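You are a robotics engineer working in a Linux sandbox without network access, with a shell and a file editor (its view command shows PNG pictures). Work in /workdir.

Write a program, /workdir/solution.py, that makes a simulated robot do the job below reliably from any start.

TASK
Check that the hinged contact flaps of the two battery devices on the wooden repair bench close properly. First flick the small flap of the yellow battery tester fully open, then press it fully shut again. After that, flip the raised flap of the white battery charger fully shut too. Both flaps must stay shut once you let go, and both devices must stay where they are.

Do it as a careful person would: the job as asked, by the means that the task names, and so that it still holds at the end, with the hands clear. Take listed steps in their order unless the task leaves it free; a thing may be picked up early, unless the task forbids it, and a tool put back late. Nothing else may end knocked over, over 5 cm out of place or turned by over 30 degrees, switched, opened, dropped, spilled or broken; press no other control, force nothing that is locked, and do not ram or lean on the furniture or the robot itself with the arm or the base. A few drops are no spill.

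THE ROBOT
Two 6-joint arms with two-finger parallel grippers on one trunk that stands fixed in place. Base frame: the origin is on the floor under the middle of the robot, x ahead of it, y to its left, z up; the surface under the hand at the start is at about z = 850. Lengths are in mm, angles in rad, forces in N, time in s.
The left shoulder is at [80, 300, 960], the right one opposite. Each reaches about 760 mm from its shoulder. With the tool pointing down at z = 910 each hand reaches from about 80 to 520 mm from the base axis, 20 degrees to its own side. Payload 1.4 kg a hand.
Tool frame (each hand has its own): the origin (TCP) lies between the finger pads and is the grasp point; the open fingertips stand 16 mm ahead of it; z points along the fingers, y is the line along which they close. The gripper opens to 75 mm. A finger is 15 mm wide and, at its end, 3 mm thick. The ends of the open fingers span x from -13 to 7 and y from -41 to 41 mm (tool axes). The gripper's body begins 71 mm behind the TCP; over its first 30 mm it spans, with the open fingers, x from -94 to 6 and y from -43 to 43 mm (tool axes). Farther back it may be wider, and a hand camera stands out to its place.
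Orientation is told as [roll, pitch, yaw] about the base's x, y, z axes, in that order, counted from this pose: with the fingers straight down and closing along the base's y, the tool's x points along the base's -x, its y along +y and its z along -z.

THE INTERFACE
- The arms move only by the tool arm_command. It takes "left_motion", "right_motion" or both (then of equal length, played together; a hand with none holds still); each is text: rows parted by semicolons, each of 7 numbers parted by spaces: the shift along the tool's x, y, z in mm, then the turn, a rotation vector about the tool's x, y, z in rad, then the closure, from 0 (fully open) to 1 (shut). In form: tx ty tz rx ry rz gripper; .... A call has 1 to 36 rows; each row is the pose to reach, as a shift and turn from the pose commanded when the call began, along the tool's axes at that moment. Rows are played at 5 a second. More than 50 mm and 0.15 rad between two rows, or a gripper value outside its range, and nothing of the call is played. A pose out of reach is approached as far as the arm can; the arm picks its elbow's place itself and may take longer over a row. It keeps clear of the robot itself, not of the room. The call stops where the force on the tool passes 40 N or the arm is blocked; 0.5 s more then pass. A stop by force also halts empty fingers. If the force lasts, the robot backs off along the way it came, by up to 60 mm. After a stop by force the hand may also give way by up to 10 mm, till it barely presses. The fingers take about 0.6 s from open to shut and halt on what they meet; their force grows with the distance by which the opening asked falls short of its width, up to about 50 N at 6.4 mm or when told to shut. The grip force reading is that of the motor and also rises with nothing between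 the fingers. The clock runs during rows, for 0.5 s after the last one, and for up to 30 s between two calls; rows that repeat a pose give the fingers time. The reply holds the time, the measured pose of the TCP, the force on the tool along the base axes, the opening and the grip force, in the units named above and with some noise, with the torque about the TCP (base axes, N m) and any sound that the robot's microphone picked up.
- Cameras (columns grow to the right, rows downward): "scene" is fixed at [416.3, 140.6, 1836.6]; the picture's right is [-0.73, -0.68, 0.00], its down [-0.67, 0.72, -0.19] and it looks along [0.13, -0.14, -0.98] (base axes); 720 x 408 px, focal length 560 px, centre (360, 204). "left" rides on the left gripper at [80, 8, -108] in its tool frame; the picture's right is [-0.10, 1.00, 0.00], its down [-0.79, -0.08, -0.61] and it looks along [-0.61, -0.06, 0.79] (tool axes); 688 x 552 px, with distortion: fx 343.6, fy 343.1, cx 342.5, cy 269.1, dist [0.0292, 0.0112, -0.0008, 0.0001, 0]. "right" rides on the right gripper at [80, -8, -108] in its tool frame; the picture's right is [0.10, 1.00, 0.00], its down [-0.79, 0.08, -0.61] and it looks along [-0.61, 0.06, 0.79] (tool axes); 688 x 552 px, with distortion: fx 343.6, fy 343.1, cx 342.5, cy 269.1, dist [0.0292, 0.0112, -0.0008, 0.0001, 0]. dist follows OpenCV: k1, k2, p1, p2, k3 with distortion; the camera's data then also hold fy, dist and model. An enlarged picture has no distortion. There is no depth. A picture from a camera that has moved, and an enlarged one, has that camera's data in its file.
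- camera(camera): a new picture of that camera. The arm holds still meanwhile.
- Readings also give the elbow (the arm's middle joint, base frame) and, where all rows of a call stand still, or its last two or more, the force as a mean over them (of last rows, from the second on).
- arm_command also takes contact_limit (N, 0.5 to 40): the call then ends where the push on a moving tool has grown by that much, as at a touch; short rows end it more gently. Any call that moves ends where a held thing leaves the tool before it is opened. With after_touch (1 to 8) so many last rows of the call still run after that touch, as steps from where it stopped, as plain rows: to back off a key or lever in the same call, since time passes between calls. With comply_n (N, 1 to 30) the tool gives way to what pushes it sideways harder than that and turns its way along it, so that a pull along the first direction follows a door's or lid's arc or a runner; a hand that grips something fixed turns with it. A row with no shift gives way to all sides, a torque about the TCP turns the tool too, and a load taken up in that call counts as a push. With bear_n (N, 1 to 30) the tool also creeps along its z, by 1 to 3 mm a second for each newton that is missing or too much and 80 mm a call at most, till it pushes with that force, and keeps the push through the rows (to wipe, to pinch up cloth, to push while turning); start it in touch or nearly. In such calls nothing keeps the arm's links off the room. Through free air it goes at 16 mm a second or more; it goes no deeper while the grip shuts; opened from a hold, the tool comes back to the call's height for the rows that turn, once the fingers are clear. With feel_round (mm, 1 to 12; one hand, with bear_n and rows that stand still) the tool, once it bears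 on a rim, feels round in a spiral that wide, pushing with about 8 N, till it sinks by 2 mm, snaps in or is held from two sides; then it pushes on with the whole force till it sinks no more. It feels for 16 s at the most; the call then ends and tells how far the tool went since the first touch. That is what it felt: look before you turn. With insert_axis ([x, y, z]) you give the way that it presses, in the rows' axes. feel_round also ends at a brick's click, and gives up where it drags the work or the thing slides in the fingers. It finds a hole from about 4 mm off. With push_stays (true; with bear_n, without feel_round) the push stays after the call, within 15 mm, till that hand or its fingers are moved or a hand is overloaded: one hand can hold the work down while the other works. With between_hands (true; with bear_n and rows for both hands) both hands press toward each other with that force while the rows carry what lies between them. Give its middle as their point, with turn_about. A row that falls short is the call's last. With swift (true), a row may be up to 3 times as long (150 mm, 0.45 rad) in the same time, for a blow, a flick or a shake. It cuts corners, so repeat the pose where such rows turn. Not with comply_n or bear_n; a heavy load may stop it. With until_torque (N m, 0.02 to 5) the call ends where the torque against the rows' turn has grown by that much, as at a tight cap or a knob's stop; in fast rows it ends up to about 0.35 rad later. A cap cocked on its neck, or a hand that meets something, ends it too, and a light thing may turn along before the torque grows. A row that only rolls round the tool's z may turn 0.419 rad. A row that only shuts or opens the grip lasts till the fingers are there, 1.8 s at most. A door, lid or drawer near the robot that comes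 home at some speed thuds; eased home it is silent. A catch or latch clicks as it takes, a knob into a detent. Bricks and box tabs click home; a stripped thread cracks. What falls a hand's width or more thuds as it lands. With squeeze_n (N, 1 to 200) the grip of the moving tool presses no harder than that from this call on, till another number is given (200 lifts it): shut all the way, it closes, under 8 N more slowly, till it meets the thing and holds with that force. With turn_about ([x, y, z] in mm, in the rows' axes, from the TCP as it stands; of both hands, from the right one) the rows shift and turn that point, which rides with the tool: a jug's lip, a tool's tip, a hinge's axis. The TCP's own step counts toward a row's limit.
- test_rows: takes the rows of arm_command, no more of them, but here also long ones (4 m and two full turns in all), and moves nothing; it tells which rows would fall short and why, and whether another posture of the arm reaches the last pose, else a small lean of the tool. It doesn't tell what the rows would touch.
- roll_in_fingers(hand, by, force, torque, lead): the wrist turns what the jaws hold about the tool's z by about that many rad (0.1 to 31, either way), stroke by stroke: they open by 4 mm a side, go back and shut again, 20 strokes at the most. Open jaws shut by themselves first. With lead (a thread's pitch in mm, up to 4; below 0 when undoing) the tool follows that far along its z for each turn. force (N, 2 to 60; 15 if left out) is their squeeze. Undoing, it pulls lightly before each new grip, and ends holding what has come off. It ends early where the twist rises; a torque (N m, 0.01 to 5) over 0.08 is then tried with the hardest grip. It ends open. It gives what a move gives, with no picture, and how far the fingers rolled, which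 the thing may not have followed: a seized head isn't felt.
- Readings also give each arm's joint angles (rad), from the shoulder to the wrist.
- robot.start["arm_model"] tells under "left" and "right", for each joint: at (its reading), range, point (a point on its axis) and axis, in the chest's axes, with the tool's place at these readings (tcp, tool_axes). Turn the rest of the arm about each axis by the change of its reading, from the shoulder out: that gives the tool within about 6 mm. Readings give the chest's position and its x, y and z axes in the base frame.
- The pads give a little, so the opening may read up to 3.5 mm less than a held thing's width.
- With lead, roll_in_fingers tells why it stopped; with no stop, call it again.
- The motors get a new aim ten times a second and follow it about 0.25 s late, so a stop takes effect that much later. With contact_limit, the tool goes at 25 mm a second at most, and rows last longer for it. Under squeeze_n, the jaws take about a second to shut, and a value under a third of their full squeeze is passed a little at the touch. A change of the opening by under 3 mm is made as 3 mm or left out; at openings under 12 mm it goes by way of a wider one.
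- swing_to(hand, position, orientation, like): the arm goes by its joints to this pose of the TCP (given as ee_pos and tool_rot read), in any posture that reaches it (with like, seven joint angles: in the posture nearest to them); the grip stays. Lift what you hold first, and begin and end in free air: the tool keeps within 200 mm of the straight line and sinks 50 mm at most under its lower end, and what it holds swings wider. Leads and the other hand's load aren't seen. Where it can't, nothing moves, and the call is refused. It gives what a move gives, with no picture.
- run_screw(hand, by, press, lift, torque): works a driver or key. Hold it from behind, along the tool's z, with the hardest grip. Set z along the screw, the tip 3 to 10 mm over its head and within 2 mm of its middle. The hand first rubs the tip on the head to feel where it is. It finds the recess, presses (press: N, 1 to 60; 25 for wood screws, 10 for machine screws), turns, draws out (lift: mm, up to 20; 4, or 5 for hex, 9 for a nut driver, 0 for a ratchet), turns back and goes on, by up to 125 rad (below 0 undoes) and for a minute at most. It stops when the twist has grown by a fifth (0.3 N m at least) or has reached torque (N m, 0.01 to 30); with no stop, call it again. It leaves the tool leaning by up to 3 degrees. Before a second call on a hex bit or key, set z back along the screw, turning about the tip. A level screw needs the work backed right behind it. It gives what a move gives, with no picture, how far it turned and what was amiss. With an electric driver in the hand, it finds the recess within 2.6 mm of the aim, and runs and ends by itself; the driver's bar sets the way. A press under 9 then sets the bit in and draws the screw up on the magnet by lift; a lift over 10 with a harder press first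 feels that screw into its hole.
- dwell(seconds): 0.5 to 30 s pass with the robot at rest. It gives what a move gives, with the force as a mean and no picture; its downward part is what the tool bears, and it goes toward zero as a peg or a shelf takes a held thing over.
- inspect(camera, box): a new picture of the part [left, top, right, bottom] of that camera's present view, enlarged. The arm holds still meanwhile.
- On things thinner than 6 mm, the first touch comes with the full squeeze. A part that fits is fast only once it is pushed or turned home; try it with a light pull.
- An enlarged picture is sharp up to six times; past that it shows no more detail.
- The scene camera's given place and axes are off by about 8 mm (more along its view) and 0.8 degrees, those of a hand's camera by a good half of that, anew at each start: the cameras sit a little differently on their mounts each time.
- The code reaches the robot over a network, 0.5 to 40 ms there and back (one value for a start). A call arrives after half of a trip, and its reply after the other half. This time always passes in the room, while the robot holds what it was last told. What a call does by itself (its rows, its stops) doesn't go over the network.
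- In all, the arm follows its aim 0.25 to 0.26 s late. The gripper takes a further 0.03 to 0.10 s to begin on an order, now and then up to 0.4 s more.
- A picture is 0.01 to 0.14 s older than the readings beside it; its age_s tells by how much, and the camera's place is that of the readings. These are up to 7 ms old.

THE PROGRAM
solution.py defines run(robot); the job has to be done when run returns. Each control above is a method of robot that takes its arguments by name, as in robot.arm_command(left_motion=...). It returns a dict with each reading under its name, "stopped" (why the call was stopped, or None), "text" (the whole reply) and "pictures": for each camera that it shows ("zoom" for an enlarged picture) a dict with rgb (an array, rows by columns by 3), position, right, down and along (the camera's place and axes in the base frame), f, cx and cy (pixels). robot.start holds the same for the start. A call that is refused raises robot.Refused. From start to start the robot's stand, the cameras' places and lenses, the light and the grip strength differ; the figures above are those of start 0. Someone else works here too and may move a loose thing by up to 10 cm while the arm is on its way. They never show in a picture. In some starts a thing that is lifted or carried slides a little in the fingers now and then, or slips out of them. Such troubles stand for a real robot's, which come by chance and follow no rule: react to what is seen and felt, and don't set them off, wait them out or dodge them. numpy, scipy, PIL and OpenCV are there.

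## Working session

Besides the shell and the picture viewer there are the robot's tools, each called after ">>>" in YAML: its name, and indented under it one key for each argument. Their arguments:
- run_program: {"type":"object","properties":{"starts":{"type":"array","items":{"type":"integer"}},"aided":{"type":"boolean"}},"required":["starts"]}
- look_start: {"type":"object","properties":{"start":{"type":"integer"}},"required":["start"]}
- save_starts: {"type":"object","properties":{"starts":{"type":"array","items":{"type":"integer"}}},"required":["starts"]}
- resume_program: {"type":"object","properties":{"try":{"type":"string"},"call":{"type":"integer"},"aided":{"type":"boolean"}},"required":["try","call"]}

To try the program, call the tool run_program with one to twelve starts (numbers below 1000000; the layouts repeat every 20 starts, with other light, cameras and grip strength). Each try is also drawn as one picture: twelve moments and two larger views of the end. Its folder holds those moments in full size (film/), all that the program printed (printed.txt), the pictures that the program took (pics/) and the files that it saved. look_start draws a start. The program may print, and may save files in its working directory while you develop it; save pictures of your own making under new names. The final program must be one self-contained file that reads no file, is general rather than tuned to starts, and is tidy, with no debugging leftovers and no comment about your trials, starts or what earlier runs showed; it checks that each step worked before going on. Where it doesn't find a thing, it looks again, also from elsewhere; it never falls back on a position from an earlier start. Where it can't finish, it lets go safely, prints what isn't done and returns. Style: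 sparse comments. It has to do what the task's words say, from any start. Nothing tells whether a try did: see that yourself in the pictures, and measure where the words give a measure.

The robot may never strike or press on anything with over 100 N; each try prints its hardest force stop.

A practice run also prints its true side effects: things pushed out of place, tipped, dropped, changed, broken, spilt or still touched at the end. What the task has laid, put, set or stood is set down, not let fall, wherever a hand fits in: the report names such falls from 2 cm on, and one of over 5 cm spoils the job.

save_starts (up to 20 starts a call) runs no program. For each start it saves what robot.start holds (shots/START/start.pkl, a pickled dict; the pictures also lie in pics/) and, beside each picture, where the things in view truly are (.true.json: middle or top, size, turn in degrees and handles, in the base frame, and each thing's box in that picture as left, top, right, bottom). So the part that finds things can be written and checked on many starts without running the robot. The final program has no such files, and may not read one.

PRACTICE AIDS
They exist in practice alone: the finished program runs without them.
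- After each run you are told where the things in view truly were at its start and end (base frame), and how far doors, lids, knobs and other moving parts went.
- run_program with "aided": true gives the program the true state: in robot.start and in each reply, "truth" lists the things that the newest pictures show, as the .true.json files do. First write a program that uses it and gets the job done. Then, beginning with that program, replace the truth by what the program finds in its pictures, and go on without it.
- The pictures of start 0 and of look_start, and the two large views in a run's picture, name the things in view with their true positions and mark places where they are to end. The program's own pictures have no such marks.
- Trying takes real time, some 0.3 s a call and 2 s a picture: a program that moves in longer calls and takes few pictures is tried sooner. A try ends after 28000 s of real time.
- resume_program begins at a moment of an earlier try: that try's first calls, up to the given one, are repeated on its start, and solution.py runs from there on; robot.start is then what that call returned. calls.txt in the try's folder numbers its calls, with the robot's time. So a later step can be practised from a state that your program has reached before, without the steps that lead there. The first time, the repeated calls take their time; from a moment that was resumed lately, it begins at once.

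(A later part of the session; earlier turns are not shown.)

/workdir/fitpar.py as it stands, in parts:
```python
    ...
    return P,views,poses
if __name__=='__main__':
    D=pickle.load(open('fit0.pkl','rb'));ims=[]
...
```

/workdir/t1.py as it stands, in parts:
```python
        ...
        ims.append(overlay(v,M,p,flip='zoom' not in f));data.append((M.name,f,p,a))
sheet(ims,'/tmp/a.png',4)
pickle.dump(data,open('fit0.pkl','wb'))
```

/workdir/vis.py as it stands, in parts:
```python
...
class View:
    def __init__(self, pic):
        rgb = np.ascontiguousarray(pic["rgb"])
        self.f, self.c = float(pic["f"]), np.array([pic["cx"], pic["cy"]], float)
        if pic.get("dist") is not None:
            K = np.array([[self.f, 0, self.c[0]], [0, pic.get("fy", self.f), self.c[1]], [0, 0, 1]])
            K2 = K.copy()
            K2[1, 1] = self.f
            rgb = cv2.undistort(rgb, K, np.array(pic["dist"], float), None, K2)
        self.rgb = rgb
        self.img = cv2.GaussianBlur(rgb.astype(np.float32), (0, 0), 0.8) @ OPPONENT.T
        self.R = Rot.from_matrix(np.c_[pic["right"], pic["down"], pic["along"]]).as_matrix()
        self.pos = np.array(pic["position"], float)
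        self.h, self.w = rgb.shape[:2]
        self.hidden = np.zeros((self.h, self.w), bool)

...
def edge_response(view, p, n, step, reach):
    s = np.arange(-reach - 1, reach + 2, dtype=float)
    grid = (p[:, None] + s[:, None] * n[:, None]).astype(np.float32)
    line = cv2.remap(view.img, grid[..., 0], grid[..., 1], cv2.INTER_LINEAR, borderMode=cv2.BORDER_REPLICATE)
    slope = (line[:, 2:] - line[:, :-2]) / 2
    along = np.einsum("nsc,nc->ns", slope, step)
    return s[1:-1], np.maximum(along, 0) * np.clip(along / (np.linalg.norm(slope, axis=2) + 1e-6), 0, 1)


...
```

```bash
mkdir -p /workdir/src; cd /workdir; cat > src/a_vision.py <<'E'
"""Opens and shuts the battery tester's flap, then shuts the charger's flap, with the tip of the shut fingers."""
import cv2
import numpy as np
from scipy.spatial.transform import Rotation

BENCH_Z = 850.0
UP = np.array([0.0, 0.0, 1.0])
SHUT, OPEN = np.radians(-3), np.radians(115)
FLAP_LENGTH, FLAP_THICK = 42.0, 4.0
NOSE = np.array([2.0, 0.0, 16.0])  # end of the shut fingers, tool frame

WOOD, GREY, BLACK, LCD = (190, 150, 98), (92, 93, 102), (28, 28, 30), (172, 190, 175)
OPPONENT = np.array([[1 / 3, 1 / 3, 1 / 3], [1.0, -1.0, 0.0], [0.5, 0.5, -1.0]], np.float32)


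class Trouble(Exception):
    pass


def rot(v):
    return cv2.Rodrigues(np.array(v, float))[0]


def turn_of(R):
    return Rotation.from_matrix(R).as_rotvec()


def unit(v):
    return np.asarray(v, float) / np.linalg.norm(v)


# ---------------------------------------------------------------- shapes

def box(x0, x1, y0, y1, z0, z1, r=0.0):
    lo, hi = np.array([x0, y0, z0]) + r, np.array([x1, y1, z1]) - r
    arc = np.linspace(0, np.pi / 2, 5 if r > 2 else 3 if r else 1)
    cap = np.unique(np.round([[np.cos(a) * np.cos(b), np.sin(a) * np.cos(b), np.sin(b)]
                              for a in arc for b in arc], 6), axis=0)
    signs = [np.array(s) * 2 - 1 for s in np.ndindex(2, 2, 2)]
    return np.vstack([np.where(s > 0, hi, lo) + r * s * cap for s in signs])


def drum(x, y, r, z0, z1):
    a = np.linspace(0, 2 * np.pi, 24, endpoint=False)
    return np.vstack([np.c_[x + r * np.cos(a), y + r * np.sin(a), np.full(24, z)] for z in (z0, z1)])


class Model:
    """A device as coloured convex parts; the origin is on the bench under the middle of its case."""

    def __init__(self, name, top, case, standing, pivot, ahead, width, contacts=()):
        self.name, self.top, self.case, self.standing = name, top, case, standing
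        self.pivot, self.ahead, self.width = np.array(pivot, float), np.array(ahead, float), width
        self.axis = np.cross(self.ahead, UP)
        self.flap = box(-2, FLAP_LENGTH, -width / 2, width / 2, -FLAP_THICK / 2, FLAP_THICK / 2, 1)
        self.contacts = list(contacts)

    def flap_axes(self, angle):
        return rot(self.axis * angle) @ np.c_[self.ahead, -self.axis, UP]

    def on_flap(self, angle, out, side=0.0, above=0.0):
        return self.pivot + self.flap_axes(angle) @ [out, side, above]

    def parts(self, angle, eye):
        """(points, colour, is on the flap), from back to front."""
        parts = [(P, colour, False) for P, colour in self.case]
        for group in sorted(self.standing, key=lambda g: -np.linalg.norm((g[0][0].mean(0) - eye)[:2])):
            parts += [(P, colour, False) for P, colour in group]
        if angle is not None:
            A = self.flap_axes(angle)
            marks = self.contacts if (eye - self.pivot) @ A[:, 2] < 0 else []
            parts += [(self.pivot + P @ A.T, colour, True) for P, colour in [(self.flap, GREY)] + marks]
        return parts


TESTER = Model(
    "tester", 26,
    case=[(box(-42, 42, -60, 60, 0, 26, 7), (215, 175, 40)),
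          (box(-34.8, 35, -13, 53, 26, 26), (70, 68, 74)),
          (box(10, 26.2, -7.2, 47.2, 27.7, 27.7), LCD)],
    standing=[[(box(-17.5, -5.9, 10.2, 30, 25, 31, 1.5), (205, 55, 55))],
              [(drum(18.1, -36.2, 14.9, 26, 43.8), (40, 38, 40))],
              [(box(38.8, 44.5, -43.1, -29.3, 24, 78), GREY)]],
    pivot=(42.4, -36.2, 80.8), ahead=(-1, 0, 0), width=24)

CHARGER = Model(
    "charger", 22,
    case=[(box(-75, 75, -55, 55, 0, 22.2, 6.7), (210, 207, 205)),
          (box(-17.6, 61.3, 8.9, 29.2, 22.2, 23.9), BLACK),
          (box(-15.6, 59.5, 11, 27.2, 23.9, 23.9), LCD)],
    standing=[[(box(-52.5, -37.1, 12.2, 23.8, 21, 27.4, 1.5), (65, 155, 75))],
              [(box(-6.8, 6.8, -53.5, -47.5, 20, 75), GREY)]]
    + [[(drum(x, -27.8, 14.8, 22.2, 40.1), GREY), (drum(x, -27.8, 8.1, 40.1, 40.1), BLACK)] for x in (-40, 40)],
    pivot=(0, -51.3, 76.8), ahead=(0, 1, 0), width=103.5,
    contacts=[(drum(24.4, y, 4.5, -2.6, -2.6), (190, 145, 45)) for y in (-40, 40)])


def finger_slice(z, pad=0.0):
    back = 16 - z
    half = np.interp(back, [0, 25, 50, 70], [3, 8, 18, 31]) + pad
    return box(max(-2 - 0.85 * back, -94) - pad, 6 + pad, -half, half, z + pad, z + pad)


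HAND_OUTLINE = [np.vstack([finger_slice(a, 2.5), finger_slice(b, 2.5)]) for a, b in ((16, -9), (-9, -34), (-34, -54))]
HAND_OUTLINE.append(box(-94, 9, -48, 48, -101, -52))


class Pose:
    def __init__(self, R, t, angle=None):
        self.R, self.t, self.angle = R, np.array(t, float), angle

    def __call__(self, P):
        return P @ self.R.T + self.t

    def back(self, P):
        return (P - self.t) @ self.R

    def with_angle(self, angle):
        return Pose(self.R, self.t, angle)

    @property
    def yaw(self):
        return np.arctan2(self.R[1, 0] - self.R[0, 1], self.R[0, 0] + self.R[1, 1])


# ---------------------------------------------------------------- pictures

class View:
    def __init__(self, pic):
        self.rgb = np.ascontiguousarray(pic["rgb"])
        self.h, self.w = self.rgb.shape[:2]
        self.f, self.c = float(pic["f"]), np.array([pic["cx"], pic["cy"]], float)
        self.R = Rotation.from_matrix(np.c_[pic["right"], pic["down"], pic["along"]]).as_matrix()
        self.pos = np.array(pic["position"], float)
        self.hidden = np.zeros((self.h, self.w), np.uint8)
        if pic.get("dist") is not None:
            K = np.array([[self.f, 0, self.c[0]], [0, self.f, self.c[1]], [0, 0, 1]])
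            lens = K * [[1, 1, 1], [1, pic.get("fy", self.f) / self.f, 1], [1, 1, 1]]
            maps = cv2.initUndistortRectifyMap(lens, np.array(pic["dist"], float), None, K,
                                               (self.w, self.h), cv2.CV_32FC1)
            self.rgb = cv2.remap(self.rgb, *maps, cv2.INTER_LINEAR, borderMode=cv2.BORDER_REPLICATE)
            self.hidden = cv2.remap(self.hidden, *maps, cv2.INTER_NEAREST, borderValue=1)
        self.img = cv2.GaussianBlur(self.rgb.astype(np.float32), (0, 0), 0.8) @ OPPONENT.T

    def project(self, P):
        X = (P - self.pos) @ self.R
        return self.c + self.f * X[..., :2] / np.maximum(X[..., 2:], 5.0)

    def ray(self, uv):
        return self.R @ unit(np.r_[(uv - self.c) / self.f, 1])

    def scale(self, p):
        return self.f / max((p - self.pos) @ self.R[:, 2], 5.0)

    def fill(self, img, P, value):
        uv = self.project(P)
        k = cv2.convexHull(uv.astype(np.float32), returnPoints=False).ravel()
        cv2.fillConvexPoly(img, np.round(uv[k] * 8).astype(np.int32), value, shift=3)
        return P[k], uv[k]


def paint(view, model, pose):
    parts = model.parts(pose.angle, pose.back(view.pos))
    ids = np.zeros((view.h, view.w), np.uint8)
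    hulls = [view.fill(ids, pose(P), i + 1) for i, (P, _, _) in enumerate(parts)]
    colours = np.array([WOOD] + [colour for _, colour, _ in parts], np.float32) @ OPPONENT.T
    return ids, hulls, colours, parts


class Outline:
    """Visible points on the model's edges, with their normals and the change of colour across them."""

    def __init__(self, view, model, pose, flap_only=False, gap=3.0):
        ids, hulls, colours, parts = paint(view, model, pose)
        rows = []
        for i, ((P, uv), (_, colour, on_flap)) in enumerate(zip(hulls, parts)):
            if flap_only and not on_flap:
                continue
            d = np.roll(uv, -1, 0) - uv
            size = np.linalg.norm(d, axis=1) + 1e-9
            ends = np.cumsum(size)
            s = np.arange(gap / 2, min(ends[-1], 6000), gap)
            k = np.searchsorted(ends, s)
            rest = ((ends[k] - s) / size[k])[:, None]
            X = P[k] * rest + np.roll(P, -1, 0)[k] * (1 - rest)
            p, n = view.project(X), np.c_[d[k, 1], -d[k, 0]] / size[k, None]
            ok = (p > 6).all(1) & (p < [view.w - 7, view.h - 7]).all(1)
            X, p, n = X[ok], p[ok], n[ok]
            inner, outer, hidden = (img[tuple(np.round(p + off * n).astype(int).T[::-1])]
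                                    for img, off in ((ids, -1.5), (ids, 2.0), (view.hidden, 0)))
            step = colours[outer] - colours[i + 1]
            contrast = np.linalg.norm(step, axis=1)
            step /= np.maximum(contrast, 1)[:, None]
            if colour == GREY:
                step[outer == 0] = 0  # anything may lie behind a tall part
            ok = (inner == i + 1) & (outer <= i) & (contrast > 20) & (hidden == 0)
            rows.append(np.c_[X, p, n, step, np.full(len(p), on_flap)][ok])
        rows = np.vstack(rows)
        self.view = view
        self.X, self.p, self.n, self.step = rows[:, :3], rows[:, 3:5], rows[:, 5:7], rows[:, 7:10]
        self.on_flap = rows[:, 10] > 0

    def edges(self, reach):
        """For each point: how far along its normal the picture's edge lies, and how clear that edge is."""
        if not len(self.p):
            return np.zeros(0), np.zeros(0)
        s = np.arange(-reach - 1, reach + 2, dtype=float)
        line = 0
        for aside in (-2, 0, 2):
            start = self.p + aside * self.n[:, ::-1] * [1, -1]
            grid = (start[:, None] + s[:, None] * self.n[:, None]).astype(np.float32)
            line = line + cv2.remap(self.view.img, grid, None, cv2.INTER_LINEAR, borderMode=cv2.BORDER_REPLICATE)
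        slope, s = (line[:, 2:] - line[:, :-2]) / 6, s[1:-1]
        size = np.linalg.norm(slope, axis=2) + 1e-6
        along = np.maximum(np.einsum("nsc,nc->ns", slope, self.step), 0)
        g = np.where(self.step.any(1)[:, None], along ** 2 / size, 0.8 * size)
        peak = np.zeros_like(g)
        peak[:, 1:-1] = g[:, 1:-1] * (g[:, 1:-1] >= g[:, :-2]) * (g[:, 1:-1] >= g[:, 2:])
        k = np.clip(np.argmax(np.sqrt(peak) * np.exp(-0.5 * (s / reach) ** 2), 1), 1, len(s) - 2)
        i = np.arange(len(k))
        a, b, c = g[i, k - 1], g[i, k], g[i, k + 1]
        shift = s[k] + np.clip(0.5 * (a - c) / np.minimum(a - 2 * b + c, -1e-6), -0.5, 0.5)
        return shift, np.clip((peak[i, k] - 1.5) / 4, 0, 1)

    def support(self, tolerance=1.0):
        px = max(1.3, tolerance * self.view.scale(self.X.mean(0))) if len(self.X) else 1.0
        shift, clear = self.edges(int(2 * px + 2))
        return clear * np.exp(-0.5 * (shift / px) ** 2)


def refine(view, model, pose, prior, leeway, reaches):
    """Pulls the outline onto the picture's edges; leeway: shift (3), turn (3) and flap angle."""
    W = np.diag(1 / np.square(leeway))
    for reach in reaches:
        line = Outline(view, model, pose)
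        if len(line.X) < 30:
            break
        px = int(max(3, round(reach * view.scale(pose.t))))
        shift, clear = line.edges(px)
        C = (line.X - view.pos) @ view.R
        G = (np.c_[line.n, -(line.n * C[:, :2]).sum(1) / C[:, 2]] * view.f / C[:, 2:]) @ view.R.T
        swing = np.cross(pose.R @ model.axis, line.X - pose(model.pivot))
        J = np.c_[G, np.cross(line.X - pose.t, G), (G * swing).sum(1) * line.on_flap]
        off = np.r_[prior.t - pose.t, turn_of(prior.R @ pose.R.T), 0]
        d = np.zeros(7)
        for spread in (0.7, 0.5, 0.35, 0.25, 0.25):
            w = clear / (1 + ((shift - J @ d) / (spread * px)) ** 2) ** 2 / (4 + px * px / 4)
            d = np.linalg.solve(J.T @ (J * w[:, None]) + W, J.T @ (w * shift) + W @ off)
        pose = Pose(rot(d[3:6]) @ pose.R, pose.t + d[:3], None if pose.angle is None else pose.angle + d[6])
    return pose


def fit(view, model, start, prior, leeway):
    """The device's pose near start and the share of its outline that the picture confirms.

    The pose's flap angle is None where the flap can't be made out."""
    pose = refine(view, model, start.with_angle(None), prior, leeway + [1], (8, 6, 5, 4, 3, 2, 2, 1.5))
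    seen = Outline(view, model, pose).support()
    quality = seen.mean() if len(seen) > 100 else 0.0
    if quality < 0.45:
        return pose, quality
    angles = np.radians(np.arange(-6, 124, 3))
    votes = [(Outline(view, model, pose.with_angle(a), True, 2.0).support(1.3) - 0.5).sum() for a in angles]
    whole = refine(view, model, pose.with_angle(angles[np.argmax(votes)]), prior, leeway + [0.2], (2, 1.5, 1.5))
    seen = Outline(view, model, whole, True).support()
    return (whole if len(seen) > 12 and seen.mean() > 0.6 else pose), quality


def match_near(view, model, pose):
    """Starting poses: the expected look of the device, slid over the picture at a few sizes and turns."""
    k, pad, found = min(1, 0.6 / view.scale(pose.t)), 30, []
    wood = OPPONENT @ np.array(WOOD, np.float32)
    hidden = view.hidden[..., None] > 0
    small = cv2.resize(np.where(hidden, wood, view.img), None, fx=k, fy=k, interpolation=cv2.INTER_AREA)
    small = cv2.copyMakeBorder(small, pad, pad, pad, pad, cv2.BORDER_CONSTANT, value=wood.tolist())
    for yaw in (-0.2, -0.1, 0, 0.1, 0.2):
        for size in (0.88, 1, 1.13):
            guess = Pose(pose.R @ rot(UP * yaw), view.pos + (pose.t - view.pos) * size)
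            ids, _, colours, _ = paint(view, model, guess)
            rows, cols = np.nonzero(ids)
            if len(rows) < 500:
                continue
            x0, y0 = max(0, int(cols.min() * k) - 4), max(0, int(rows.min() * k) - 4)
            patch = cv2.resize(colours[ids], None, fx=k, fy=k, interpolation=cv2.INTER_AREA)
            patch = patch[y0:int(rows.max() * k) + 5, x0:int(cols.max() * k) + 5]
            _, score, _, at = cv2.minMaxLoc(cv2.matchTemplate(small, patch, cv2.TM_CCOEFF_NORMED))
            uv = view.project(guess.t) + (np.array(at) - pad - [x0, y0]) / k
            D = rot(np.cross(unit(guess.t - view.pos), view.ray(uv)))
            found.append((score, Pose(D @ guess.R, view.pos + D @ (guess.t - view.pos))))
    return [guess for _, guess in sorted(found, key=lambda f: -f[0])[:3]]


def search_bench(view, model, cell=2.5, half=42):
    """Likely poses anywhere on the bench, best first, from a plan view of the picture."""
    xs, ys = np.arange(200, 1150, cell), np.arange(-750, 750, cell)
    grid = np.stack(np.broadcast_arrays(xs[None], ys[:, None], BENCH_Z + model.top), -1)
    wood = (OPPONENT @ np.array(WOOD)).tolist()
    plan = cv2.remap(view.img, view.project(grid).astype(np.float32), None, cv2.INTER_LINEAR, borderValue=wood)
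    best, best_yaw = -1.0, 0.0
    for yaw in np.radians(np.arange(-180, 180, 7.5)):
        patch = np.full((2 * half + 1, 2 * half + 1, 3), wood, np.float32)
        for P, colour, _ in model.parts(None, np.zeros(3)):
            uv = cv2.convexHull(((P @ rot(UP * yaw).T)[:, :2] / cell + half).astype(np.float32))
            cv2.fillConvexPoly(patch, np.round(uv * 8).astype(np.int32), (OPPONENT @ colour).tolist(), shift=3)
        score = cv2.matchTemplate(plan, cv2.GaussianBlur(patch, (0, 0), 1), cv2.TM_CCOEFF_NORMED)
        best_yaw, best = np.where(score > best, yaw, best_yaw), np.maximum(score, best)
    poses = []
    for _ in range(4):
        j, i = np.unravel_index(np.argmax(best), best.shape)
        poses += [Pose(rot(UP * (best_yaw[j, i] + flip)), [xs[i + half], ys[j + half], BENCH_Z]) for flip in (0, np.pi)]
        best[max(0, j - 16):j + 17, max(0, i - 16):i + 17] = -1
    return poses


def find_fingertip(view, tool, y):
    tip = view.project(tool(np.array([6, y, 16])))
    outward = unit(view.project(tool(np.array([12, y, 22]))) - tip)
    u, v = np.round(tip - 45).astype(int)
    patch = cv2.resize(view.img[v:v + 110, u:u + 90], None, fx=4, fy=4, interpolation=cv2.INTER_CUBIC)
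    warm = patch[..., 0] / 2 + patch[..., 2]
    dark = (warm < np.percentile(warm, [6, 70]).mean()).astype(np.uint8)
    count, labels, stats, _ = cv2.connectedComponentsWithStats(dark)
    fingers = [k for k in range(1, count) if stats[k, 1] > 0 and stats[k, 1] + stats[k, 3] == len(labels)]
    if not fingers:
        return None
    uv = (np.argwhere(labels == max(fingers, key=lambda k: stats[k, 4]))[:, ::-1] + 0.5) / 4 - 0.5 + [u, v]
    height = uv @ outward
    end = uv[height > height.max() - 2].mean(0)
    return end + outward * (height.max() - end @ outward)


def mount_error(view, tool, opening):
    """How far the hand's camera sits from its given place (tool axes), judged by the open fingertips."""
    A, b = [], []
    for y in (-opening / 2 - 1.5, opening / 2 + 1.5):
        uv = find_fingertip(view, tool, y)
        if uv is None:
            return None
        ray = view.ray(uv) @ tool.R
        A.append(np.eye(3) - np.outer(ray, ray))
        b.append(A[-1] @ ([6.3, y, 15.5] - tool.back(view.pos)))
    A, b = np.vstack(A), np.concatenate(b)
    error = np.linalg.lstsq(A, b, rcond=None)[0]
    return error if np.linalg.norm(A @ error - b) < 1.2 and np.linalg.norm(error) < 22 else None
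E
cat > dev.py <<'E'
import json,glob,pickle,sys,time
from PIL import Image
sys.path.insert(0,'/workdir/src')
from a_vision import *
np.set_printoptions(precision=2,suppress=True,linewidth=200)
def load(f):
    c=json.load(open(f[:-4]+'.json'));c['rgb']=np.array(Image.open(f).convert('RGB'));return c
def overlay(view,model,pose,size=460,flip=False):
    L=Outline(view,model,pose);p=L.p
    if len(p)<3: return cv2.resize(view.rgb,(size,size))
    lo=p.min(0)-15;hi=p.max(0)+15;s=size/(hi-lo).max()
    M=np.array([[s,0,-lo[0]*s],[0,s,-lo[1]*s]])
    im=cv2.warpAffine(view.rgb,M,(size,size),flags=cv2.INTER_CUBIC)
    for q,w in zip((p-lo)*s,L.support()): cv2.circle(im,tuple(np.round(q*8).astype(int)),7,(0,255,255) if w>.4 else (255,0,255),-1,cv2.LINE_AA,3)
    return np.ascontiguousarray(im[::-1,::-1]) if flip else im
def sheet(ims,out,cols=3):
    ims=list(ims)
    while len(ims)%cols: ims.append(np.zeros_like(ims[0]))
    Image.fromarray(np.vstack([np.hstack(ims[i:i+cols]) for i in range(0,len(ims),cols)])).save(out)
E
cat > t2.py <<'E'
from dev import *
for s in range(20):
    v=View(load(f'shots/{s}/pics/000_scene.png'))
    T={x['name']:x for x in json.load(open(f'shots/{s}/pics/000_scene.true.json'))['things']}
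    for M,n in ((TESTER,'battery tester'),(CHARGER,'battery charger')):
        t0=time.time();c=search_bench(v,M);t1=time.time()
        R=[fit(v,M,p,p,[30,30,8,.015,.015,.2]) for p in c]
        p,q=R[0]
        print(s,M.name,p.t-[610,T[n]['centre'][1],850],'yaw %.1f'%np.degrees(p.yaw),'ang',p.angle and round(np.degrees(p.angle)),np.array([q for _,q in R]),'%.1f %.1f'%(t1-t0,time.time()-t1))
E
python3 t2.py
```

```text
0 tester [ 5.79 -4.93 -4.72] yaw -0.2 ang -2 [0.9  0.48 0.12 0.03 0.14 0.11 0.04 0.03] 1.4 0.2
0 charger [ 6.4  -4.65 -6.64] yaw -0.4 ang 115 [0.85 0.53 0.27 0.3  0.18 0.17 0.19 0.13] 1.4 0.3
1 tester [ 8.04 16.09  2.57] yaw -0.8 ang -3 [0.81 0.36 0.15 0.21 0.08 0.05 0.13 0.12] 1.4 0.2
1 charger [ 5.5  10.62  7.52] yaw -0.4 ang 126 [0.8  0.49 0.27 0.23 0.31 0.28 0.26 0.29] 1.4 0.3
2 tester [ 0.8   0.78 -3.96] yaw -0.7 ang -8 [0.91 0.5  0.46 0.28 0.24 0.16 0.16 0.1 ] 1.4 0.3
2 charger [-0.29  1.26 -7.74] yaw -1.1 ang 114 [0.85 0.54 0.21 0.2  0.27 0.16 0.17 0.18] 1.4 0.3
3 tester [-5.78  3.94 -2.32] yaw -0.1 ang -5 [0.86 0.47 0.   0.   0.11 0.09 0.16 0.19] 1.3 0.2
3 charger [-5.32  3.26 -1.83] yaw -0.1 ang 115 [0.81 0.46 0.26 0.14 0.09 0.06 0.14 0.16] 1.4 0.3
4 tester [-3.16  8.7  -2.76] yaw 0.5 ang -7 [0.9  0.47 0.47 0.3  0.05 0.03 0.1  0.06] 1.5 0.3
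4 charger [-0.73  8.53 -4.34] yaw -0.0 ang 116 [0.85 0.55 0.01 0.01 0.29 0.27 0.26 0.12] 1.4 0.3
5 tester [13.22 12.85  0.63] yaw 0.3 ang -1 [0.9  0.46 0.2  0.14 0.26 0.2  0.11 0.07] 1.4 0.2
5 charger [12.27 10.85  3.98] yaw -0.3 ang 117 [0.85 0.52 0.21 0.15 0.23 0.17 0.28 0.3 ] 1.4 0.3
6 tester [-9.3  -5.21 -0.04] yaw -0.2 ang 8 [0.91 0.48 0.5  0.39 0.14 0.12 0.1  0.07] 1.2 0.2
6 charger [-9.63 -7.02  3.51] yaw -0.2 ang 114 [0.86 0.55 0.18 0.17 0.28 0.28 0.25 0.14] 1.4 0.3
7 tester [23.42 13.79 -0.5 ] yaw 0.1 ang -4 [0.87 0.48 0.22 0.2  0.1  0.09 0.17 0.12] 1.5 0.2
7 charger [26.61 12.22  0.16] yaw 0.1 ang 117 [0.8  0.51 0.07 0.05 0.22 0.16 0.11 0.05] 1.4 0.3
8 tester [ -0.57 -12.11  -2.32] yaw 0.2 ang 3 [0.86 0.46 0.1  0.08 0.09 0.08 0.19 0.12] 1.3 0.2
8 charger [ -0.07 -13.33  -0.68] yaw -0.1 ang 115 [0.83 0.48 0.24 0.27 0.11 0.08 0.18 0.26] 1.2 0.3
9 tester [ 5.67 -1.06 -2.92] yaw -0.5 ang 11 [0.84 0.46 0.15 0.08 0.12 0.08 0.14 0.04] 1.3 0.2
9 charger [ 6.24 -0.31 -4.85] yaw -0.3 ang 115 [0.8  0.51 0.1  0.07 0.08 0.06 0.21 0.21] 1.3 0.3
10 tester [ 4.63 11.86  0.69] yaw -0.2 ang -6 [0.84 0.42 0.1  0.11 0.18 0.15 0.09 0.11] 1.3 0.2
10 charger [3.08 6.68 5.12] yaw -0.0 ang 122 [0.81 0.5  0.22 0.12 0.27 0.29 0.32 0.2 ] 1.5 0.3
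11 tester [ 3.58  0.47 -2.27] yaw -0.2 ang -6 [0.9  0.5  0.03 0.   0.   0.   0.11 0.02] 1.5 0.2
11 charger [ 2.26 -0.7  -0.81] yaw -0.6 ang 115 [0.85 0.54 0.23 0.15 0.22 0.16 0.3  0.3 ] 1.5 0.3
12 tester [ 4.81 -2.46 -1.06] yaw -0.8 ang -4 [0.82 0.44 0.16 0.18 0.07 0.07 0.15 0.07] 1.5 0.2
12 charger [ 2.73 -4.13  1.5 ] yaw -0.6 ang 115 [0.8  0.48 0.03 0.02 0.22 0.23 0.21 0.12] 1.4 0.3
13 tester [ 6.64  4.13 -0.32] yaw 0.1 ang -3 [0.85 0.45 0.17 0.09 0.16 0.2  0.16 0.13] 1.4 0.2
13 charger [7.82 0.42 4.09] yaw 0.1 ang 114 [0.75 0.44 0.23 0.24 0.27 0.23 0.18 0.18] 1.4 0.2
14 tester [-3.2   8.41 -1.44] yaw -0.2 ang -3 [0.91 0.52 0.46 0.28 0.25 0.13 0.06 0.  ] 1.3 0.2
14 charger [-1.83  7.95 -3.97] yaw -0.3 ang 116 [0.87 0.54 0.17 0.15 0.13 0.14 0.12 0.09] 1.3 0.3
15 tester [ 7.25 22.64 -0.42] yaw -0.3 ang -2 [0.91 0.51 0.33 0.14 0.21 0.16 0.34 0.21] 1.2 0.2
15 charger [ 7.12 20.2   0.17] yaw -0.3 ang 119 [0.8  0.52 0.29 0.34 0.28 0.23 0.21 0.19] 1.3 0.3
16 tester [ 15.5  -11.7   -3.62] yaw 1.7 ang -4 [0.9  0.5  0.25 0.2  0.23 0.14 0.11 0.07] 1.3 0.2
16 charger [ 20.07 -12.8   -4.  ] yaw 0.5 ang 114 [0.86 0.54 0.23 0.17 0.31 0.32 0.15 0.14] 1.4 0.3
17 tester [-1.8  -7.02 -3.24] yaw 0.4 ang 0 [0.83 0.45 0.15 0.16 0.22 0.19 0.16 0.11] 1.3 0.2
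17 charger [ 0.04 -7.46 -2.57] yaw 0.6 ang 112 [0.79 0.48 0.19 0.15 0.28 0.31 0.27 0.23] 1.2 0.3
18 tester [ 9.49  3.06 -1.91] yaw -0.4 ang -6 [0.9  0.48 0.07 0.   0.23 0.2  0.22 0.14] 1.3 0.2
18 charger [ 8.33  1.79 -1.51] yaw -0.6 ang 118 [0.82 0.51 0.25 0.14 0.18 0.14 0.06 0.01] 1.4 0.3
19 tester [-9.78  4.46 -1.56] yaw 0.1 ang -5 [0.87 0.45 0.09 0.05 0.12 0.06 0.2  0.12] 1.4 0.2
19 charger [-10.55   1.69   2.04] yaw 0.2 ang 117 [0.81 0.43 0.22 0.26 0.18 0.14 0.28 0.32] 1.4 0.2
```

```bash
cd /workdir; cat > src/b_motion.py <<'E'


# ---------------------------------------------------------------- the arms

def attitude(heading, dip, side, roll=np.pi / 2):
    """Fingers along heading, dipped below level, and rolled so that the camera is on the right (side 1) or left."""
    z = np.array([np.cos(dip) * np.cos(heading), np.cos(dip) * np.sin(heading), -np.sin(dip)])
    y = np.array([-np.sin(heading), np.cos(heading), 0])
    return np.c_[np.cross(y, z), y, z] @ rot(UP * -side * roll)


class Hand:
    def __init__(self, robot, name):
        self.robot, self.name, self.reading = robot, name, robot.start
        arm = robot.start["arm_model"][name]
        self.joints = [i for i, (lo, hi) in enumerate(arm["range"]) if hi > lo]
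        chest = Pose(np.array(robot.start["chest axes"]).T, robot.start["chest position"])
        self.at, self.range = np.array(arm["at"])[self.joints], np.array(arm["range"])[self.joints]
        self.points = chest(np.array(arm["point"])[self.joints])
        self.axes = np.array(arm["axis"])[self.joints] @ chest.R.T
        self.model_tool = Pose(chest.R @ np.array(arm["tool_axes"]).T, chest(np.array(arm["tcp"])))
        self.aim = self.tool
        self.rest = self.nose + [0, 0, 150]
        self.grip = 0.0
        self.mount = None
        self.out = False

    @property
    def tool(self):
        R = Rotation.from_euler("xyz", self.reading[self.name + "_tool_rot"]).as_matrix()
        return Pose(R * [-1, 1, -1], self.reading[self.name + "_ee_pos"])

    @property
    def nose(self):
        return self.tool(NOSE)

    def bearing(self, p):
        return np.arctan2(*(p - self.points[0])[1::-1])

    def reaches(self, noses, R, bend):
        """Whether the nose gets to all these places with the joints off their ends and the elbow this much bent."""
        q = np.array([0, 0.4, 1.6, 0, self.range[4].mean(), 0])
        for nose in noses:
            for _ in range(40):
                A, t, axes, points = np.eye(3), np.zeros(3), [], []
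                for point, axis, change in zip(self.points, self.axes, q - self.at):
                    points.append(A @ point + t)
                    axes.append(A @ axis)
                    Q = rot(axis * change)
                    A, t = A @ Q, t + A @ (point - Q @ point)
                p = A @ self.model_tool(NOSE) + t
                miss = np.r_[nose - p, 200 * turn_of(R @ (A @ self.model_tool.R).T)]
                if np.linalg.norm(miss) < 0.5:
                    break
                J = np.r_[np.cross(axes, p - np.array(points)).T, 200 * np.array(axes).T]
                step = np.linalg.solve(J.T @ J + 50 * np.eye(6), J.T @ miss)
                q = np.clip(q + step * min(1, 0.4 / abs(step).max()), *self.range.T)
            else:
                return False
            if q[2] < bend or min((q - self.range[:, 0]).min(), (self.range[:, 1] - q).min()) < 0.12:
                return False
        return True

    def move(self, noses, R=None, pace=35.0):
        """Takes the nose's aim through these places, pace mm a row, turning to R on the way."""
        way = np.vstack([self.aim(NOSE), *noses])
        turn = np.zeros(3) if R is None else turn_of(self.aim.R.T @ R)
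        legs = np.linalg.norm(np.diff(way, axis=0), axis=1) + 1e-6
        share = np.r_[0, np.cumsum(legs)] / legs.sum()
        counts = np.ceil(np.maximum(legs / pace, np.diff(share) * np.linalg.norm(turn) / 0.12)).astype(int)
        poses = []
        for i, count in enumerate(counts):
            for s in np.arange(1, count + 1) / count:
                A = self.aim.R @ rot(turn * (share[i] + s * (share[i + 1] - share[i])))
                poses.append(Pose(A, way[i] + s * (way[i + 1] - way[i]) - A @ NOSE))
        poses.append(poses[-1])
        for first in range(0, len(poses), 36):
            batch = poses[first:first + 36]
            rows = ";".join(" ".join(f"{v:.4f}" for v in [*self.aim.back(p.t), *turn_of(self.aim.R.T @ p.R), self.grip])
                            for p in batch)
            self.reading = self.robot.arm_command(**{self.name + "_motion": rows})
            self.aim = batch[-1]
            if self.reading["stopped"] or "out of reach" in self.reading["text"]:
                self.aim = self.tool
                raise Trouble(f"the {self.name} arm fell short: {self.reading['stopped'] or 'out of reach'}")

    def settle(self, nose, within=1.5):
        """Takes out what the soft joints leave between the aim and the reading."""
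        for _ in range(5):
            miss = nose - self.nose
            if np.linalg.norm(miss) < within:
                return
            self.move([self.aim(NOSE) + 0.7 * miss], pace=3)
        if np.linalg.norm(nose - self.nose) > 6:
            raise Trouble(f"the {self.name} hand does not get to its place")

    def follow(self, noses, pace):
        """Like move, but keeps the offset that the last settling found."""
        offset = self.aim(NOSE) - self.nose
        self.move([nose + offset for nose in noses], pace=pace)

    def picture(self):
        self.reading = self.robot.camera(camera=self.name)
        return View(self.reading["pictures"][self.name])

    def view(self):
        view = self.picture()
        view.pos = view.pos + self.tool.R @ self.mount
        for P in HAND_OUTLINE:
            view.fill(view.hidden, self.tool(P), 1)
        return view

    def get_ready(self):
        """Calibrates the camera on the open fingertips, then lifts the hand and shuts it."""
        if self.mount is not None:
            return
        view, start = View(self.robot.start["pictures"][self.name]), self.nose
        for shift in (None, [20, 0, 40], [30, 25, 60], [30, -25, 60]):
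            if shift:
                self.move([start + shift])
                view = self.picture()
            self.mount = mount_error(view, self.tool, self.reading[self.name + "_gripper_width"])
            if self.mount is not None:
                break
        else:
            self.mount = np.zeros(3)
        self.grip = 1.0
        self.move([start + [0, 0, 70]])
        self.move([self.rest], attitude(0, 0.9, 1, 0))

    def withdraw(self):
        if self.out:
            back = -unit(self.tool.R[:, 2] * [1, 1, 0])
            here = self.aim(NOSE)
            self.move([here + 25 * back + 8 * UP, np.r_[(here + 60 * back)[:2], max(here[2], self.rest[2])]], pace=15)
            self.move([self.rest], attitude(0, 0.9, 1, 0))
            self.out = False


# ---------------------------------------------------------------- the job

FINGER_POINTS = np.vstack([np.linspace(a, b, 12) for z in range(16, -55, -3)
                           for a, b in zip(finger_slice(z)[[0, 2, 6, 4]], finger_slice(z)[[2, 6, 4, 0]])]) - NOSE


class Device:
    """Where a device is, as the working arm's readings count it, and how its flap stands."""

    def __init__(self, robot, model):
        self.robot, self.model = robot, model
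        self.place, self.lean, self.angle = None, np.eye(3), None

    def survey(self):
        view = View(self.robot.camera(camera="scene")["pictures"]["scene"])
        leeway = [30, 30, 8, 0.015, 0.015, 0.2]
        pose, quality = max((fit(view, self.model, p, p, leeway) for p in search_bench(view, self.model)),
                            key=lambda found: found[1])
        if quality < 0.62:
            raise Trouble(f"the {self.model.name} is not in the scene picture")
        self.place, self.lean = Pose(rot(UP * pose.yaw), np.r_[pose.t[:2], BENCH_Z]), np.eye(3)
        self.angle = pose.angle

    def look(self, hand):
        """Measures the device against the fingers; tells how far it is from where it was expected."""
        view, nose = hand.view(), hand.nose
        expected = Pose(self.lean @ self.place.R, nose + self.lean @ (self.place.t - nose))
        leeway = [30, 30, 30, 0.1, 0.1, 0.1]
        pose, quality = max((fit(view, self.model, p, expected, leeway)
                             for p in [expected] + match_near(view, self.model, expected)), key=lambda found: found[1])
        if quality < 0.6:
            raise Trouble(f"the hand's camera does not see the {self.model.name}")
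        place = Pose(self.place.R, nose - self.place.R @ pose.back(nose))
        change = np.linalg.norm(place.t - self.place.t)
        self.place, self.lean, self.angle = place, pose.R @ place.R.T, pose.angle
        return change

    def at(self, ahead, side, up):
        """A place counted from the middle of the hinge."""
        return self.place(self.model.on_flap(0, ahead, side, up))

    @property
    def heading(self):
        """The level direction in which the flap opens."""
        return np.arctan2(*(self.place.R @ -self.model.ahead)[1::-1])


def opening_way(device, angles, radius=32.0):
    """Where the nose bears on the flap's underside at these angles."""
    return [device.place(device.model.on_flap(a, radius, 0, -FLAP_THICK / 2 - 2)) for a in angles]


def plan_opening(device, hands):
    """A hand and an attitude that put the thin side of the fingers under the flap's free end."""
    places = [device.at(90, 0, 65), device.at(30, 0, -22), *opening_way(device, [OPEN + 0.2])]
    for bend in (1.0, 0.75):
        for hand in hands:
            side = 1 if hand.name == "left" else -1
            for dip in np.radians([25, 20, 16]):
                for slant in np.radians([20, 10, 30, 0, 40, -10, -20, -30]):
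                    R = attitude(device.heading - side * slant, dip, side)
                    if hand.reaches(places, R, bend):
                        return hand, R
    raise Trouble(f"no hand reaches under the {device.model.name}'s flap")


def behind_flap(device, R, angle):
    """Where the nose stands just behind the raised flap, counted from the hinge: ahead, side, up."""
    model = device.model
    hinge = device.place.R @ model.flap_axes(0)
    side = -np.sign(R[:, 2] @ hinge[:, 1]) * max(model.width / 2 - 30, model.width / 10)
    fingers = FINGER_POINTS @ R.T @ hinge
    fingers = np.vstack([fingers + [0, side, up] for up in (26, 33, 40)])
    to_flap = model.flap_axes(0).T @ model.flap_axes(angle)
    half = np.array([FLAP_LENGTH, model.width, FLAP_THICK]) / 2
    for ahead in np.arange(-20.0, -70, -1):
        outside = np.abs((fingers + [ahead, 0, 0]) @ to_flap - [half[0], 0, 0]) - half
        if np.linalg.norm(np.maximum(outside, 0), axis=1).min() > 7:
            break
    return ahead, side, 26.0


def plan_shutting(device, hands):
    """A hand and an attitude that bring the straight side of the fingers behind the flap."""
    options = []
    for hand in hands:
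        side = 1 if hand.name == "left" else -1
        for slant in np.radians(np.arange(30, 150, 5)):
            heading = device.heading - side * slant
            swerve = abs(np.angle(np.exp(1j * (heading - hand.bearing(device.at(0, 0, 0))))))
            for dip in np.radians(np.arange(15, 50, 5)):
                if swerve < 1.0:
                    merit = 2.5 * min(np.sin(slant), 0.7) + 1.3 * dip - 0.2 * swerve - 0.3 * hands.index(hand)
                    options.append((merit, hand, attitude(heading, dip, side, np.radians(70))))
    options.sort(key=lambda option: -option[0])
    for bend in (1.0, 0.75):
        for _, hand, R in options:
            if hand.reaches([device.at(-20, 0, 26)], R, bend):
                ahead, side, up = behind_flap(device, R, OPEN)
                if hand.reaches([device.at(ahead, side, up), device.at(ahead, side, 65), device.at(30, side, 0)], R, bend):
                    return hand, R
    raise Trouble(f"no hand reaches behind the {device.model.name}'s flap")


def viewpoint(device, R):
    return device.at(0, 0, 85) - 75 * unit(R[:, 2] * [1, 1, 0])


def come_and_look(device, hand, R):
    hand.get_ready()
    hand.out = True
    hand.move([viewpoint(device, R)], device.lean @ R)
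    device.look(hand)


def open_flap(device, hands):
    hand, R = plan_opening(device, hands)
    come_and_look(device, hand, R)
    ready = lambda: device.at(68, 0, -22)
    hand.move([device.at(80, 0, 30), ready()], device.lean @ R, pace=20)
    hand.settle(ready(), 3)
    device.look(hand)
    hand.settle(ready())
    hand.follow([device.at(31, 0, -22)], pace=8)
    hand.settle(device.at(31, 0, -22), 2.5)
    hand.follow(opening_way(device, np.radians(np.arange(0, 101, 20))), pace=14)
    hand.settle(opening_way(device, [np.radians(100)])[0])
    hand.follow(opening_way(device, [OPEN]), pace=3)
    hand.settle(opening_way(device, [OPEN])[0], 1.0)
    hand.move([device.at(25, 0, 45), viewpoint(device, R)], pace=20)
    device.look(hand)
    return hand


def shut_flap(device, hands):
    hand, R = plan_shutting(device, hands)
    come_and_look(device, hand, R)
    ahead, side, up = behind_flap(device, R, OPEN)
    hand.move([device.at(ahead, side, 65)], device.lean @ R, pace=20)
    hand.settle(device.at(ahead, side, 65), 3)
    device.look(hand)
    hand.settle(device.at(ahead, side, 60))
    hand.follow([device.at(ahead, side, up)], pace=8)
    hand.settle(device.at(ahead, side, up), 2.5)
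    hand.follow([device.at(12, side, up), device.at(30, side, 14)], pace=7)
    hand.settle(device.at(30, side, 12))
    hand.follow([device.at(30, side, 0.5)], pace=3)
    hand.move([device.at(30, side, 40), viewpoint(device, R)], pace=20)
    device.look(hand)
    return hand


def run(robot):
    left, right = Hand(robot, "left"), Hand(robot, "right")
    tester, charger = Device(robot, TESTER), Device(robot, CHARGER)
    tester.survey()
    open_flap(tester, [left, right])
    shut_flap(tester, [left, right]).withdraw()
    charger.survey()
    shut_flap(charger, [right, left]).withdraw()
E
cat > src/z_debug.py <<'E'


# ---- debugging wrapper (not part of the final program)
import pickle as _pk
np.set_printoptions(precision=1, suppress=True, linewidth=200)
_log = []
def _truth(r):
    out = ''
    for x in r.get('truth') or []:
        if 'contact flap' in x['name']: out += ' %s=%.1f' % (x['name'].replace('battery ', '')[:4], x['now'])
        if x['name'] in ('battery tester', 'battery charger'): out += ' %s%s/%s/%s' % (x['name'][8:9], [int(v) for v in x['centre']], int(x['yaw']), x['tilt'])
    return out
_move = Hand.move
def _dmove(self, noses, R=None, pace=35.0, **k):
    try: _move(self, noses, R, pace, **k)
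    finally:
        r = self.reading
        print('  t=%.1f %s aim' % (r['t'], self.name[0]), self.aim(NOSE), 'off', self.nose - self.aim(NOSE), 'F', r[self.name + '_wrist_force'], _truth(r), [l for l in r['text'].split('\n') if 'heard' in l or 'reach' in l], r['stopped'] or '')
Hand.move = _dmove
_fit = fit
_last = []
def fit(view, model, start, prior, leeway):
    p, q = _fit(view, model, start, prior, leeway)
    _last.append((q, p, view))
    return p, q
def _keep(model, tag):
    if not _last: return 0
    q, p, v = max(_last, key=lambda f: f[0])
    _log.append(dict(tag=tag, model=model.name, rgb=v.rgb, hidden=v.hidden, f=v.f, c=v.c, R=v.R, pos=v.pos, pR=p.R, pt=p.t, angle=p.angle, q=q))
    del _last[:]
    return q
_look = Device.look
def _dlook(self, hand, *a, **k):
    old = self.place.t
    try: return _look(self, hand, *a, **k)
    finally:
        q = _keep(self.model, 'look')
        print('LOOK %d' % (len(_log) - 1), self.model.name, 'q=%.2f' % q, 'place', self.place.t, 'change', self.place.t - old, 'lean', np.degrees(turn_of(self.lean)), 'angle', None if self.angle is None else round(float(np.degrees(self.angle)), 1), _truth(hand.reading))
Device.look = _dlook
_survey = Device.survey
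def _dsurvey(self, *a, **k):
    try: return _survey(self, *a, **k)
    finally:
        q = _keep(self.model, 'survey')
        print('SURVEY %d' % (len(_log) - 1), self.model.name, 'q=%.2f' % q, self.place and (self.place.t, round(float(np.degrees(self.place.yaw)), 1)), self.angle and round(float(np.degrees(self.angle)), 1))
Device.survey = _dsurvey
def _wrap_plan(f):
    def g(*a, **k):
        r = f(*a, **k); R = r[1]
        print('PLAN', f.__name__, r[0].name, 'heading %.0f dip %.0f' % (np.degrees(np.arctan2(R[1, 2], R[0, 2])), np.degrees(np.arcsin(-R[2, 2]))))
        return r
    return g
plan_opening, plan_shutting = _wrap_plan(plan_opening), _wrap_plan(plan_shutting)
_run = run
def run(robot):
    try: _run(robot)
    finally: _pk.dump(_log, open('looks.pkl', 'wb'))
E
cat > mk.sh <<'E'
cd /workdir; if [ "$1" = final ]; then cat src/a_vision.py src/b_motion.py > solution.py; else cat src/a_vision.py src/b_motion.py src/z_debug.py > solution.py; fi; python3 -m py_compile solution.py; rm -rf __pycache__
E
cat > looks.py <<'E'
from dev import *
def toview(d):
    v=View(dict(rgb=d['rgb'],f=d['f'],cx=d['c'][0],cy=d['c'][1],right=d['R'][:,0],down=d['R'][:,1],along=d['R'][:,2],position=d['pos']));v.hidden=d['hidden'];return v
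def getlog(run): return pickle.load(open(glob.glob(f'runs/{run}*/**/looks.pkl',recursive=True)[0],'rb'))
def draw(d,size=440):
    v=toview(d);M=TESTER if d['model']=='tester' else CHARGER
    v.rgb=v.rgb.copy();cv2.drawContours(v.rgb,cv2.findContours(v.hidden,cv2.RETR_LIST,cv2.CHAIN_APPROX_NONE)[0],-1,(255,0,0),1)
    im=overlay(v,M,Pose(d['pR'],d['pt'],d['angle']),size)
    if d['tag']=='look':
        u=v.R.T@UP;k=int(round(np.arctan2(u[0],-u[1])/(np.pi/2)))%4;im=np.ascontiguousarray(np.rot90(im,k))
    return im
if __name__=='__main__':
    ims=[]
    for a in sys.argv[1:]:
        run,_,idx=a.partition(':');L=getlog(run)
        for i in ([int(i) for i in idx.split(',')] if idx else [i for i,d in enumerate(L) if d['tag']=='look']):
            im=draw(L[i],360);cv2.putText(im,f'{run}:{i}',(4,14),0,.5,(255,255,0),1);ims.append(im)
    sheet(ims,'/tmp/a.png',4)
E
sh mk.sh; python3 - <<'E'
import pickle,time,numpy as np
import solution as S
class R: start=pickle.load(open('shots/0/start.pkl','rb'))
l,r=S.Hand(R,'left'),S.Hand(R,'right')
for y in (0,-50,-100):
    t=S.Device(R,S.TESTER);t.place=S.Pose(np.eye(3),[610,200+y,850]);c=S.Device(R,S.CHARGER);c.place=S.Pose(np.eye(3),[610,-10+y,850])
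    t0=time.time();S.plan_opening(t,[l,r]);h,A=S.plan_shutting(t,[l,r]);print(S.behind_flap(t,A,S.OPEN));h,A=S.plan_shutting(c,[r,l]);print(S.behind_flap(c,A,S.OPEN),time.time()-t0)
print(S.attitude(0,.4,1).round(2),S.attitude(0,1.57,1,0).round(2))
E
```

```text
PLAN plan_opening left heading -20 dip 25
PLAN plan_shutting left heading -45 dip 15
(np.float64(-48.0), np.float64(-2.4), 26.0)
PLAN plan_shutting right heading 25 dip 45
(np.float64(-31.0), np.float64(21.75), 26.0) 0.7003393173217773
PLAN plan_opening left heading -20 dip 25
PLAN plan_shutting left heading -45 dip 15
(np.float64(-48.0), np.float64(-2.4), 26.0)
PLAN plan_shutting right heading 20 dip 45
(np.float64(-31.0), np.float64(21.75), 26.0) 0.6228506565093994
PLAN plan_opening left heading -20 dip 25
PLAN plan_shutting left heading -40 dip 15
(np.float64(-51.0), np.float64(-2.4), 26.0)
PLAN plan_shutting right heading 15 dip 45
(np.float64(-32.0), np.float64(21.75), 26.0) 0.7624375820159912
[[-0.  -0.4  0.9]
 [-1.   0.   0. ]
 [-0.  -0.9 -0.4]] [[-1.  0.  0.]
 [ 0.  1.  0.]
 [-0.  0. -1.]]
```

>>> run_program:
  starts: [0]
  aided: true

```text
start 0: the program crashed; ended at 8 s after 5 calls; force stops 0; side effects: none; picture: runs/005_start0/film.png
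truly, at the start (base frame, mm): battery tester contact flap middle [632.0, 164.0, 930.0], turned to -3.0 degrees (shut 0.0, open 115.0); charger contact flap middle [609.0, -71.0, 946.0], turned to 115.0 degrees (shut 0.0, open 115.0); battery charger plug middle [532.0, -180.0, 871.0], turned 89.0 degrees; battery tester test button middle [598.0, 220.0, 878.0], slid to -0.0 (shut 0.0, open 3.0); battery tester middle [611.0, 200.0, 889.0], turned -90.0 degrees; battery charger cord middle [619.0, -148.0, 862.0]; amplifier valve middle [695.0, 305.0, 893.0], turned -90.0 degrees; hand tools drawer middle [537.0, -68.0, 731.0], slid to 0.0 (shut 0.0, open 300.0); pickup winder reset button middle [718.0, -320.0, 904.0], slid to -0.0 (shut 0.0, open 3.0); red test lead middle [699.0, 445.0, 853.0]; charger charge button middle [565.0, 8.0, 875.0], slid to -0.0 (shut 0.0, open 3.0); components drawer middle [537.0, 575.0, 731.0], slid to 0.0 (shut 0.0, open 300.0); battery charger middle [610.0, -10.0, 888.0], turned 180.0 degrees; amplifier valve middle [780.0, 305.0, 893.0], turned -90.0 degrees; winder faceplate middle [775.0, -205.0, 941.0], turned to 0.0 degrees (shut 0.0, open 360.0); pickup bobbin middle [696.0, -45.0, 858.0], turned -94.0 degrees
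truly, at the end (base frame, mm): battery tester contact flap middle [632.0, 164.0, 930.0], turned to -3.0 degrees (shut 0.0, open 115.0); charger contact flap middle [609.0, -71.0, 946.0], turned to 115.0 degrees (shut 0.0, open 115.0); battery tester test button middle [598.0, 220.0, 878.0], slid to -0.0 (shut 0.0, open 3.0); battery tester middle [611.0, 200.0, 889.0], turned -90.0 degrees; battery charger plug middle [532.0, -180.0, 871.0], turned 89.0 degrees; amplifier valve middle [695.0, 305.0, 893.0], turned -90.0 degrees; charger charge button middle [565.0, 8.0, 875.0], slid to -0.0 (shut 0.0, open 3.0); battery charger middle [610.0, -10.0, 888.0], turned 180.0 degrees; amplifier valve middle [780.0, 305.0, 893.0], turned -90.0 degrees; battery charger cord middle [619.0, -148.0, 862.0]; hand tools drawer middle [537.0, -68.0, 731.0], slid to 0.0 (shut 0.0, open 300.0); pickup bobbin middle [696.0, -45.0, 858.0], turned -94.0 degrees; pickup winder reset button middle [718.0, -320.0, 904.0], slid to -0.0 (shut 0.0, open 3.0); red test lead middle [699.0, 445.0, 853.0]; pickup bobbin middle [745.0, -45.0, 858.0], turned -89.0 degrees; red test lead second plug middle [798.0, 395.0, 858.0], turned 0.0 degrees
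truly, parts that move: battery tester contact flap turns from 0 (shut) to 115 (open) degrees: -3 at the start, -3 to -3 on the way, -3 at the end; charger contact flap turns from 0 (shut) to 115 (open) degrees: 115 at the start, 115 to 115 on the way, 115 at the end; battery tester test button slides from 0 (shut) to 3 (open) mm: -0 at the start, -0 to -0 on the way, -0 at the end; hand tools drawer slides from 0 (shut) to 300 (open) mm: 0 at the start, 0 to 0 on the way, 0 at the end; pickup winder reset button slides from 0 (shut) to 3 (open) mm: -0 at the start, -0 to -0 on the way, -0 at the end; charger charge button slides from 0 (shut) to 3 (open) mm: -0 at the start, -0 to -0 on the way, -0 at the end; components drawer slides from 0 (shut) to 300 (open) mm: 0 at the start, 0 to 0 on the way, 0 at the end; winder faceplate turns from 0 (shut) to 360 (open) degrees: 0 at the start, 0 to 0 on the way, 0 at the end
SURVEY 0 tester q=0.90 (array([615.8, 195.1, 850. ]), -0.1) -2.2
PLAN plan_opening left heading -20 dip 25
  t=2.9 l aim [396.2 300.6 939.6] off [-1.6 -0.2 -6.1] F [-0.7, -0.5, -1.9]  test=-3.0 char=115.0 t[611, 200, 889]/-90/0 c[610, -10, 888]/180/1 [] 
  t=4.9 l aim [ 396.2  300.6 1019.6] off [ 0.1 -0.5 -0.1] F [2.3, -1.1, 2.4]  test=-3.0 char=115.0 t[611, 200, 889]/-90/0 c[610, -10, 888]/180/1 [] 
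  t=8.0 l aim [ 587.7  184.6 1015.8] off [-1.   1.4  6.6] F [-0.1, 1.1, 1.8]  test=-3.0 char=115.0 t[611, 200, 889]/-90/0 c[610, -10, 888]/180/1 [] 
LOOK 0 tester q=0.00 place [615.8 195.1 850. ] change [0. 0. 0.] lean [0. 0. 0.] angle -2.2  test=-3.0 char=115.0 t[611, 200, 889]/-90/0 c[610, -10, 888]/180/1
Traceback (most recent call last):
  File "solution.py", line 699, in run
    try: _run(robot)
         ~~~~^^^^^^^
  File "solution.py", line 640, in run
    open_flap(tester, [left, right])
    ~~~~~~~~~^^^^^^^^^^^^^^^^^^^^^^^
  File "solution.py", line 601, in open_flap
    come_and_look(device, hand, R)
    ~~~~~~~~~~~~~^^^^^^^^^^^^^^^^^
  File "solution.py", line 596, in come_and_look
    device.look(hand)
    ~~~~~~~~~~~^^^^^^
  File "solution.py", line 678, in _dlook
    try: return _look(self, hand, *a, **k)
                ~~~~~^^^^^^^^^^^^^^^^^^^^^
  File "solution.py", line 509, in look
    view, nose = hand.view(), hand.nose
                 ~~~~~~~~~^^
  File "solution.py", line 452, in view
    view.pos = view.pos + self.tool.R @ self.mount
                          ^^^^^^^^^
  File "solution.py", line 374, in tool
    R = Rotation.from_euler("xyz", self.reading[self.name + "_tool_rot"]).as_matrix()
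                                   ~~~~~~~~~~~~^^^^^^^^^^^^^^^^^^^^^^^^^
KeyError: 'left_tool_rot'
```

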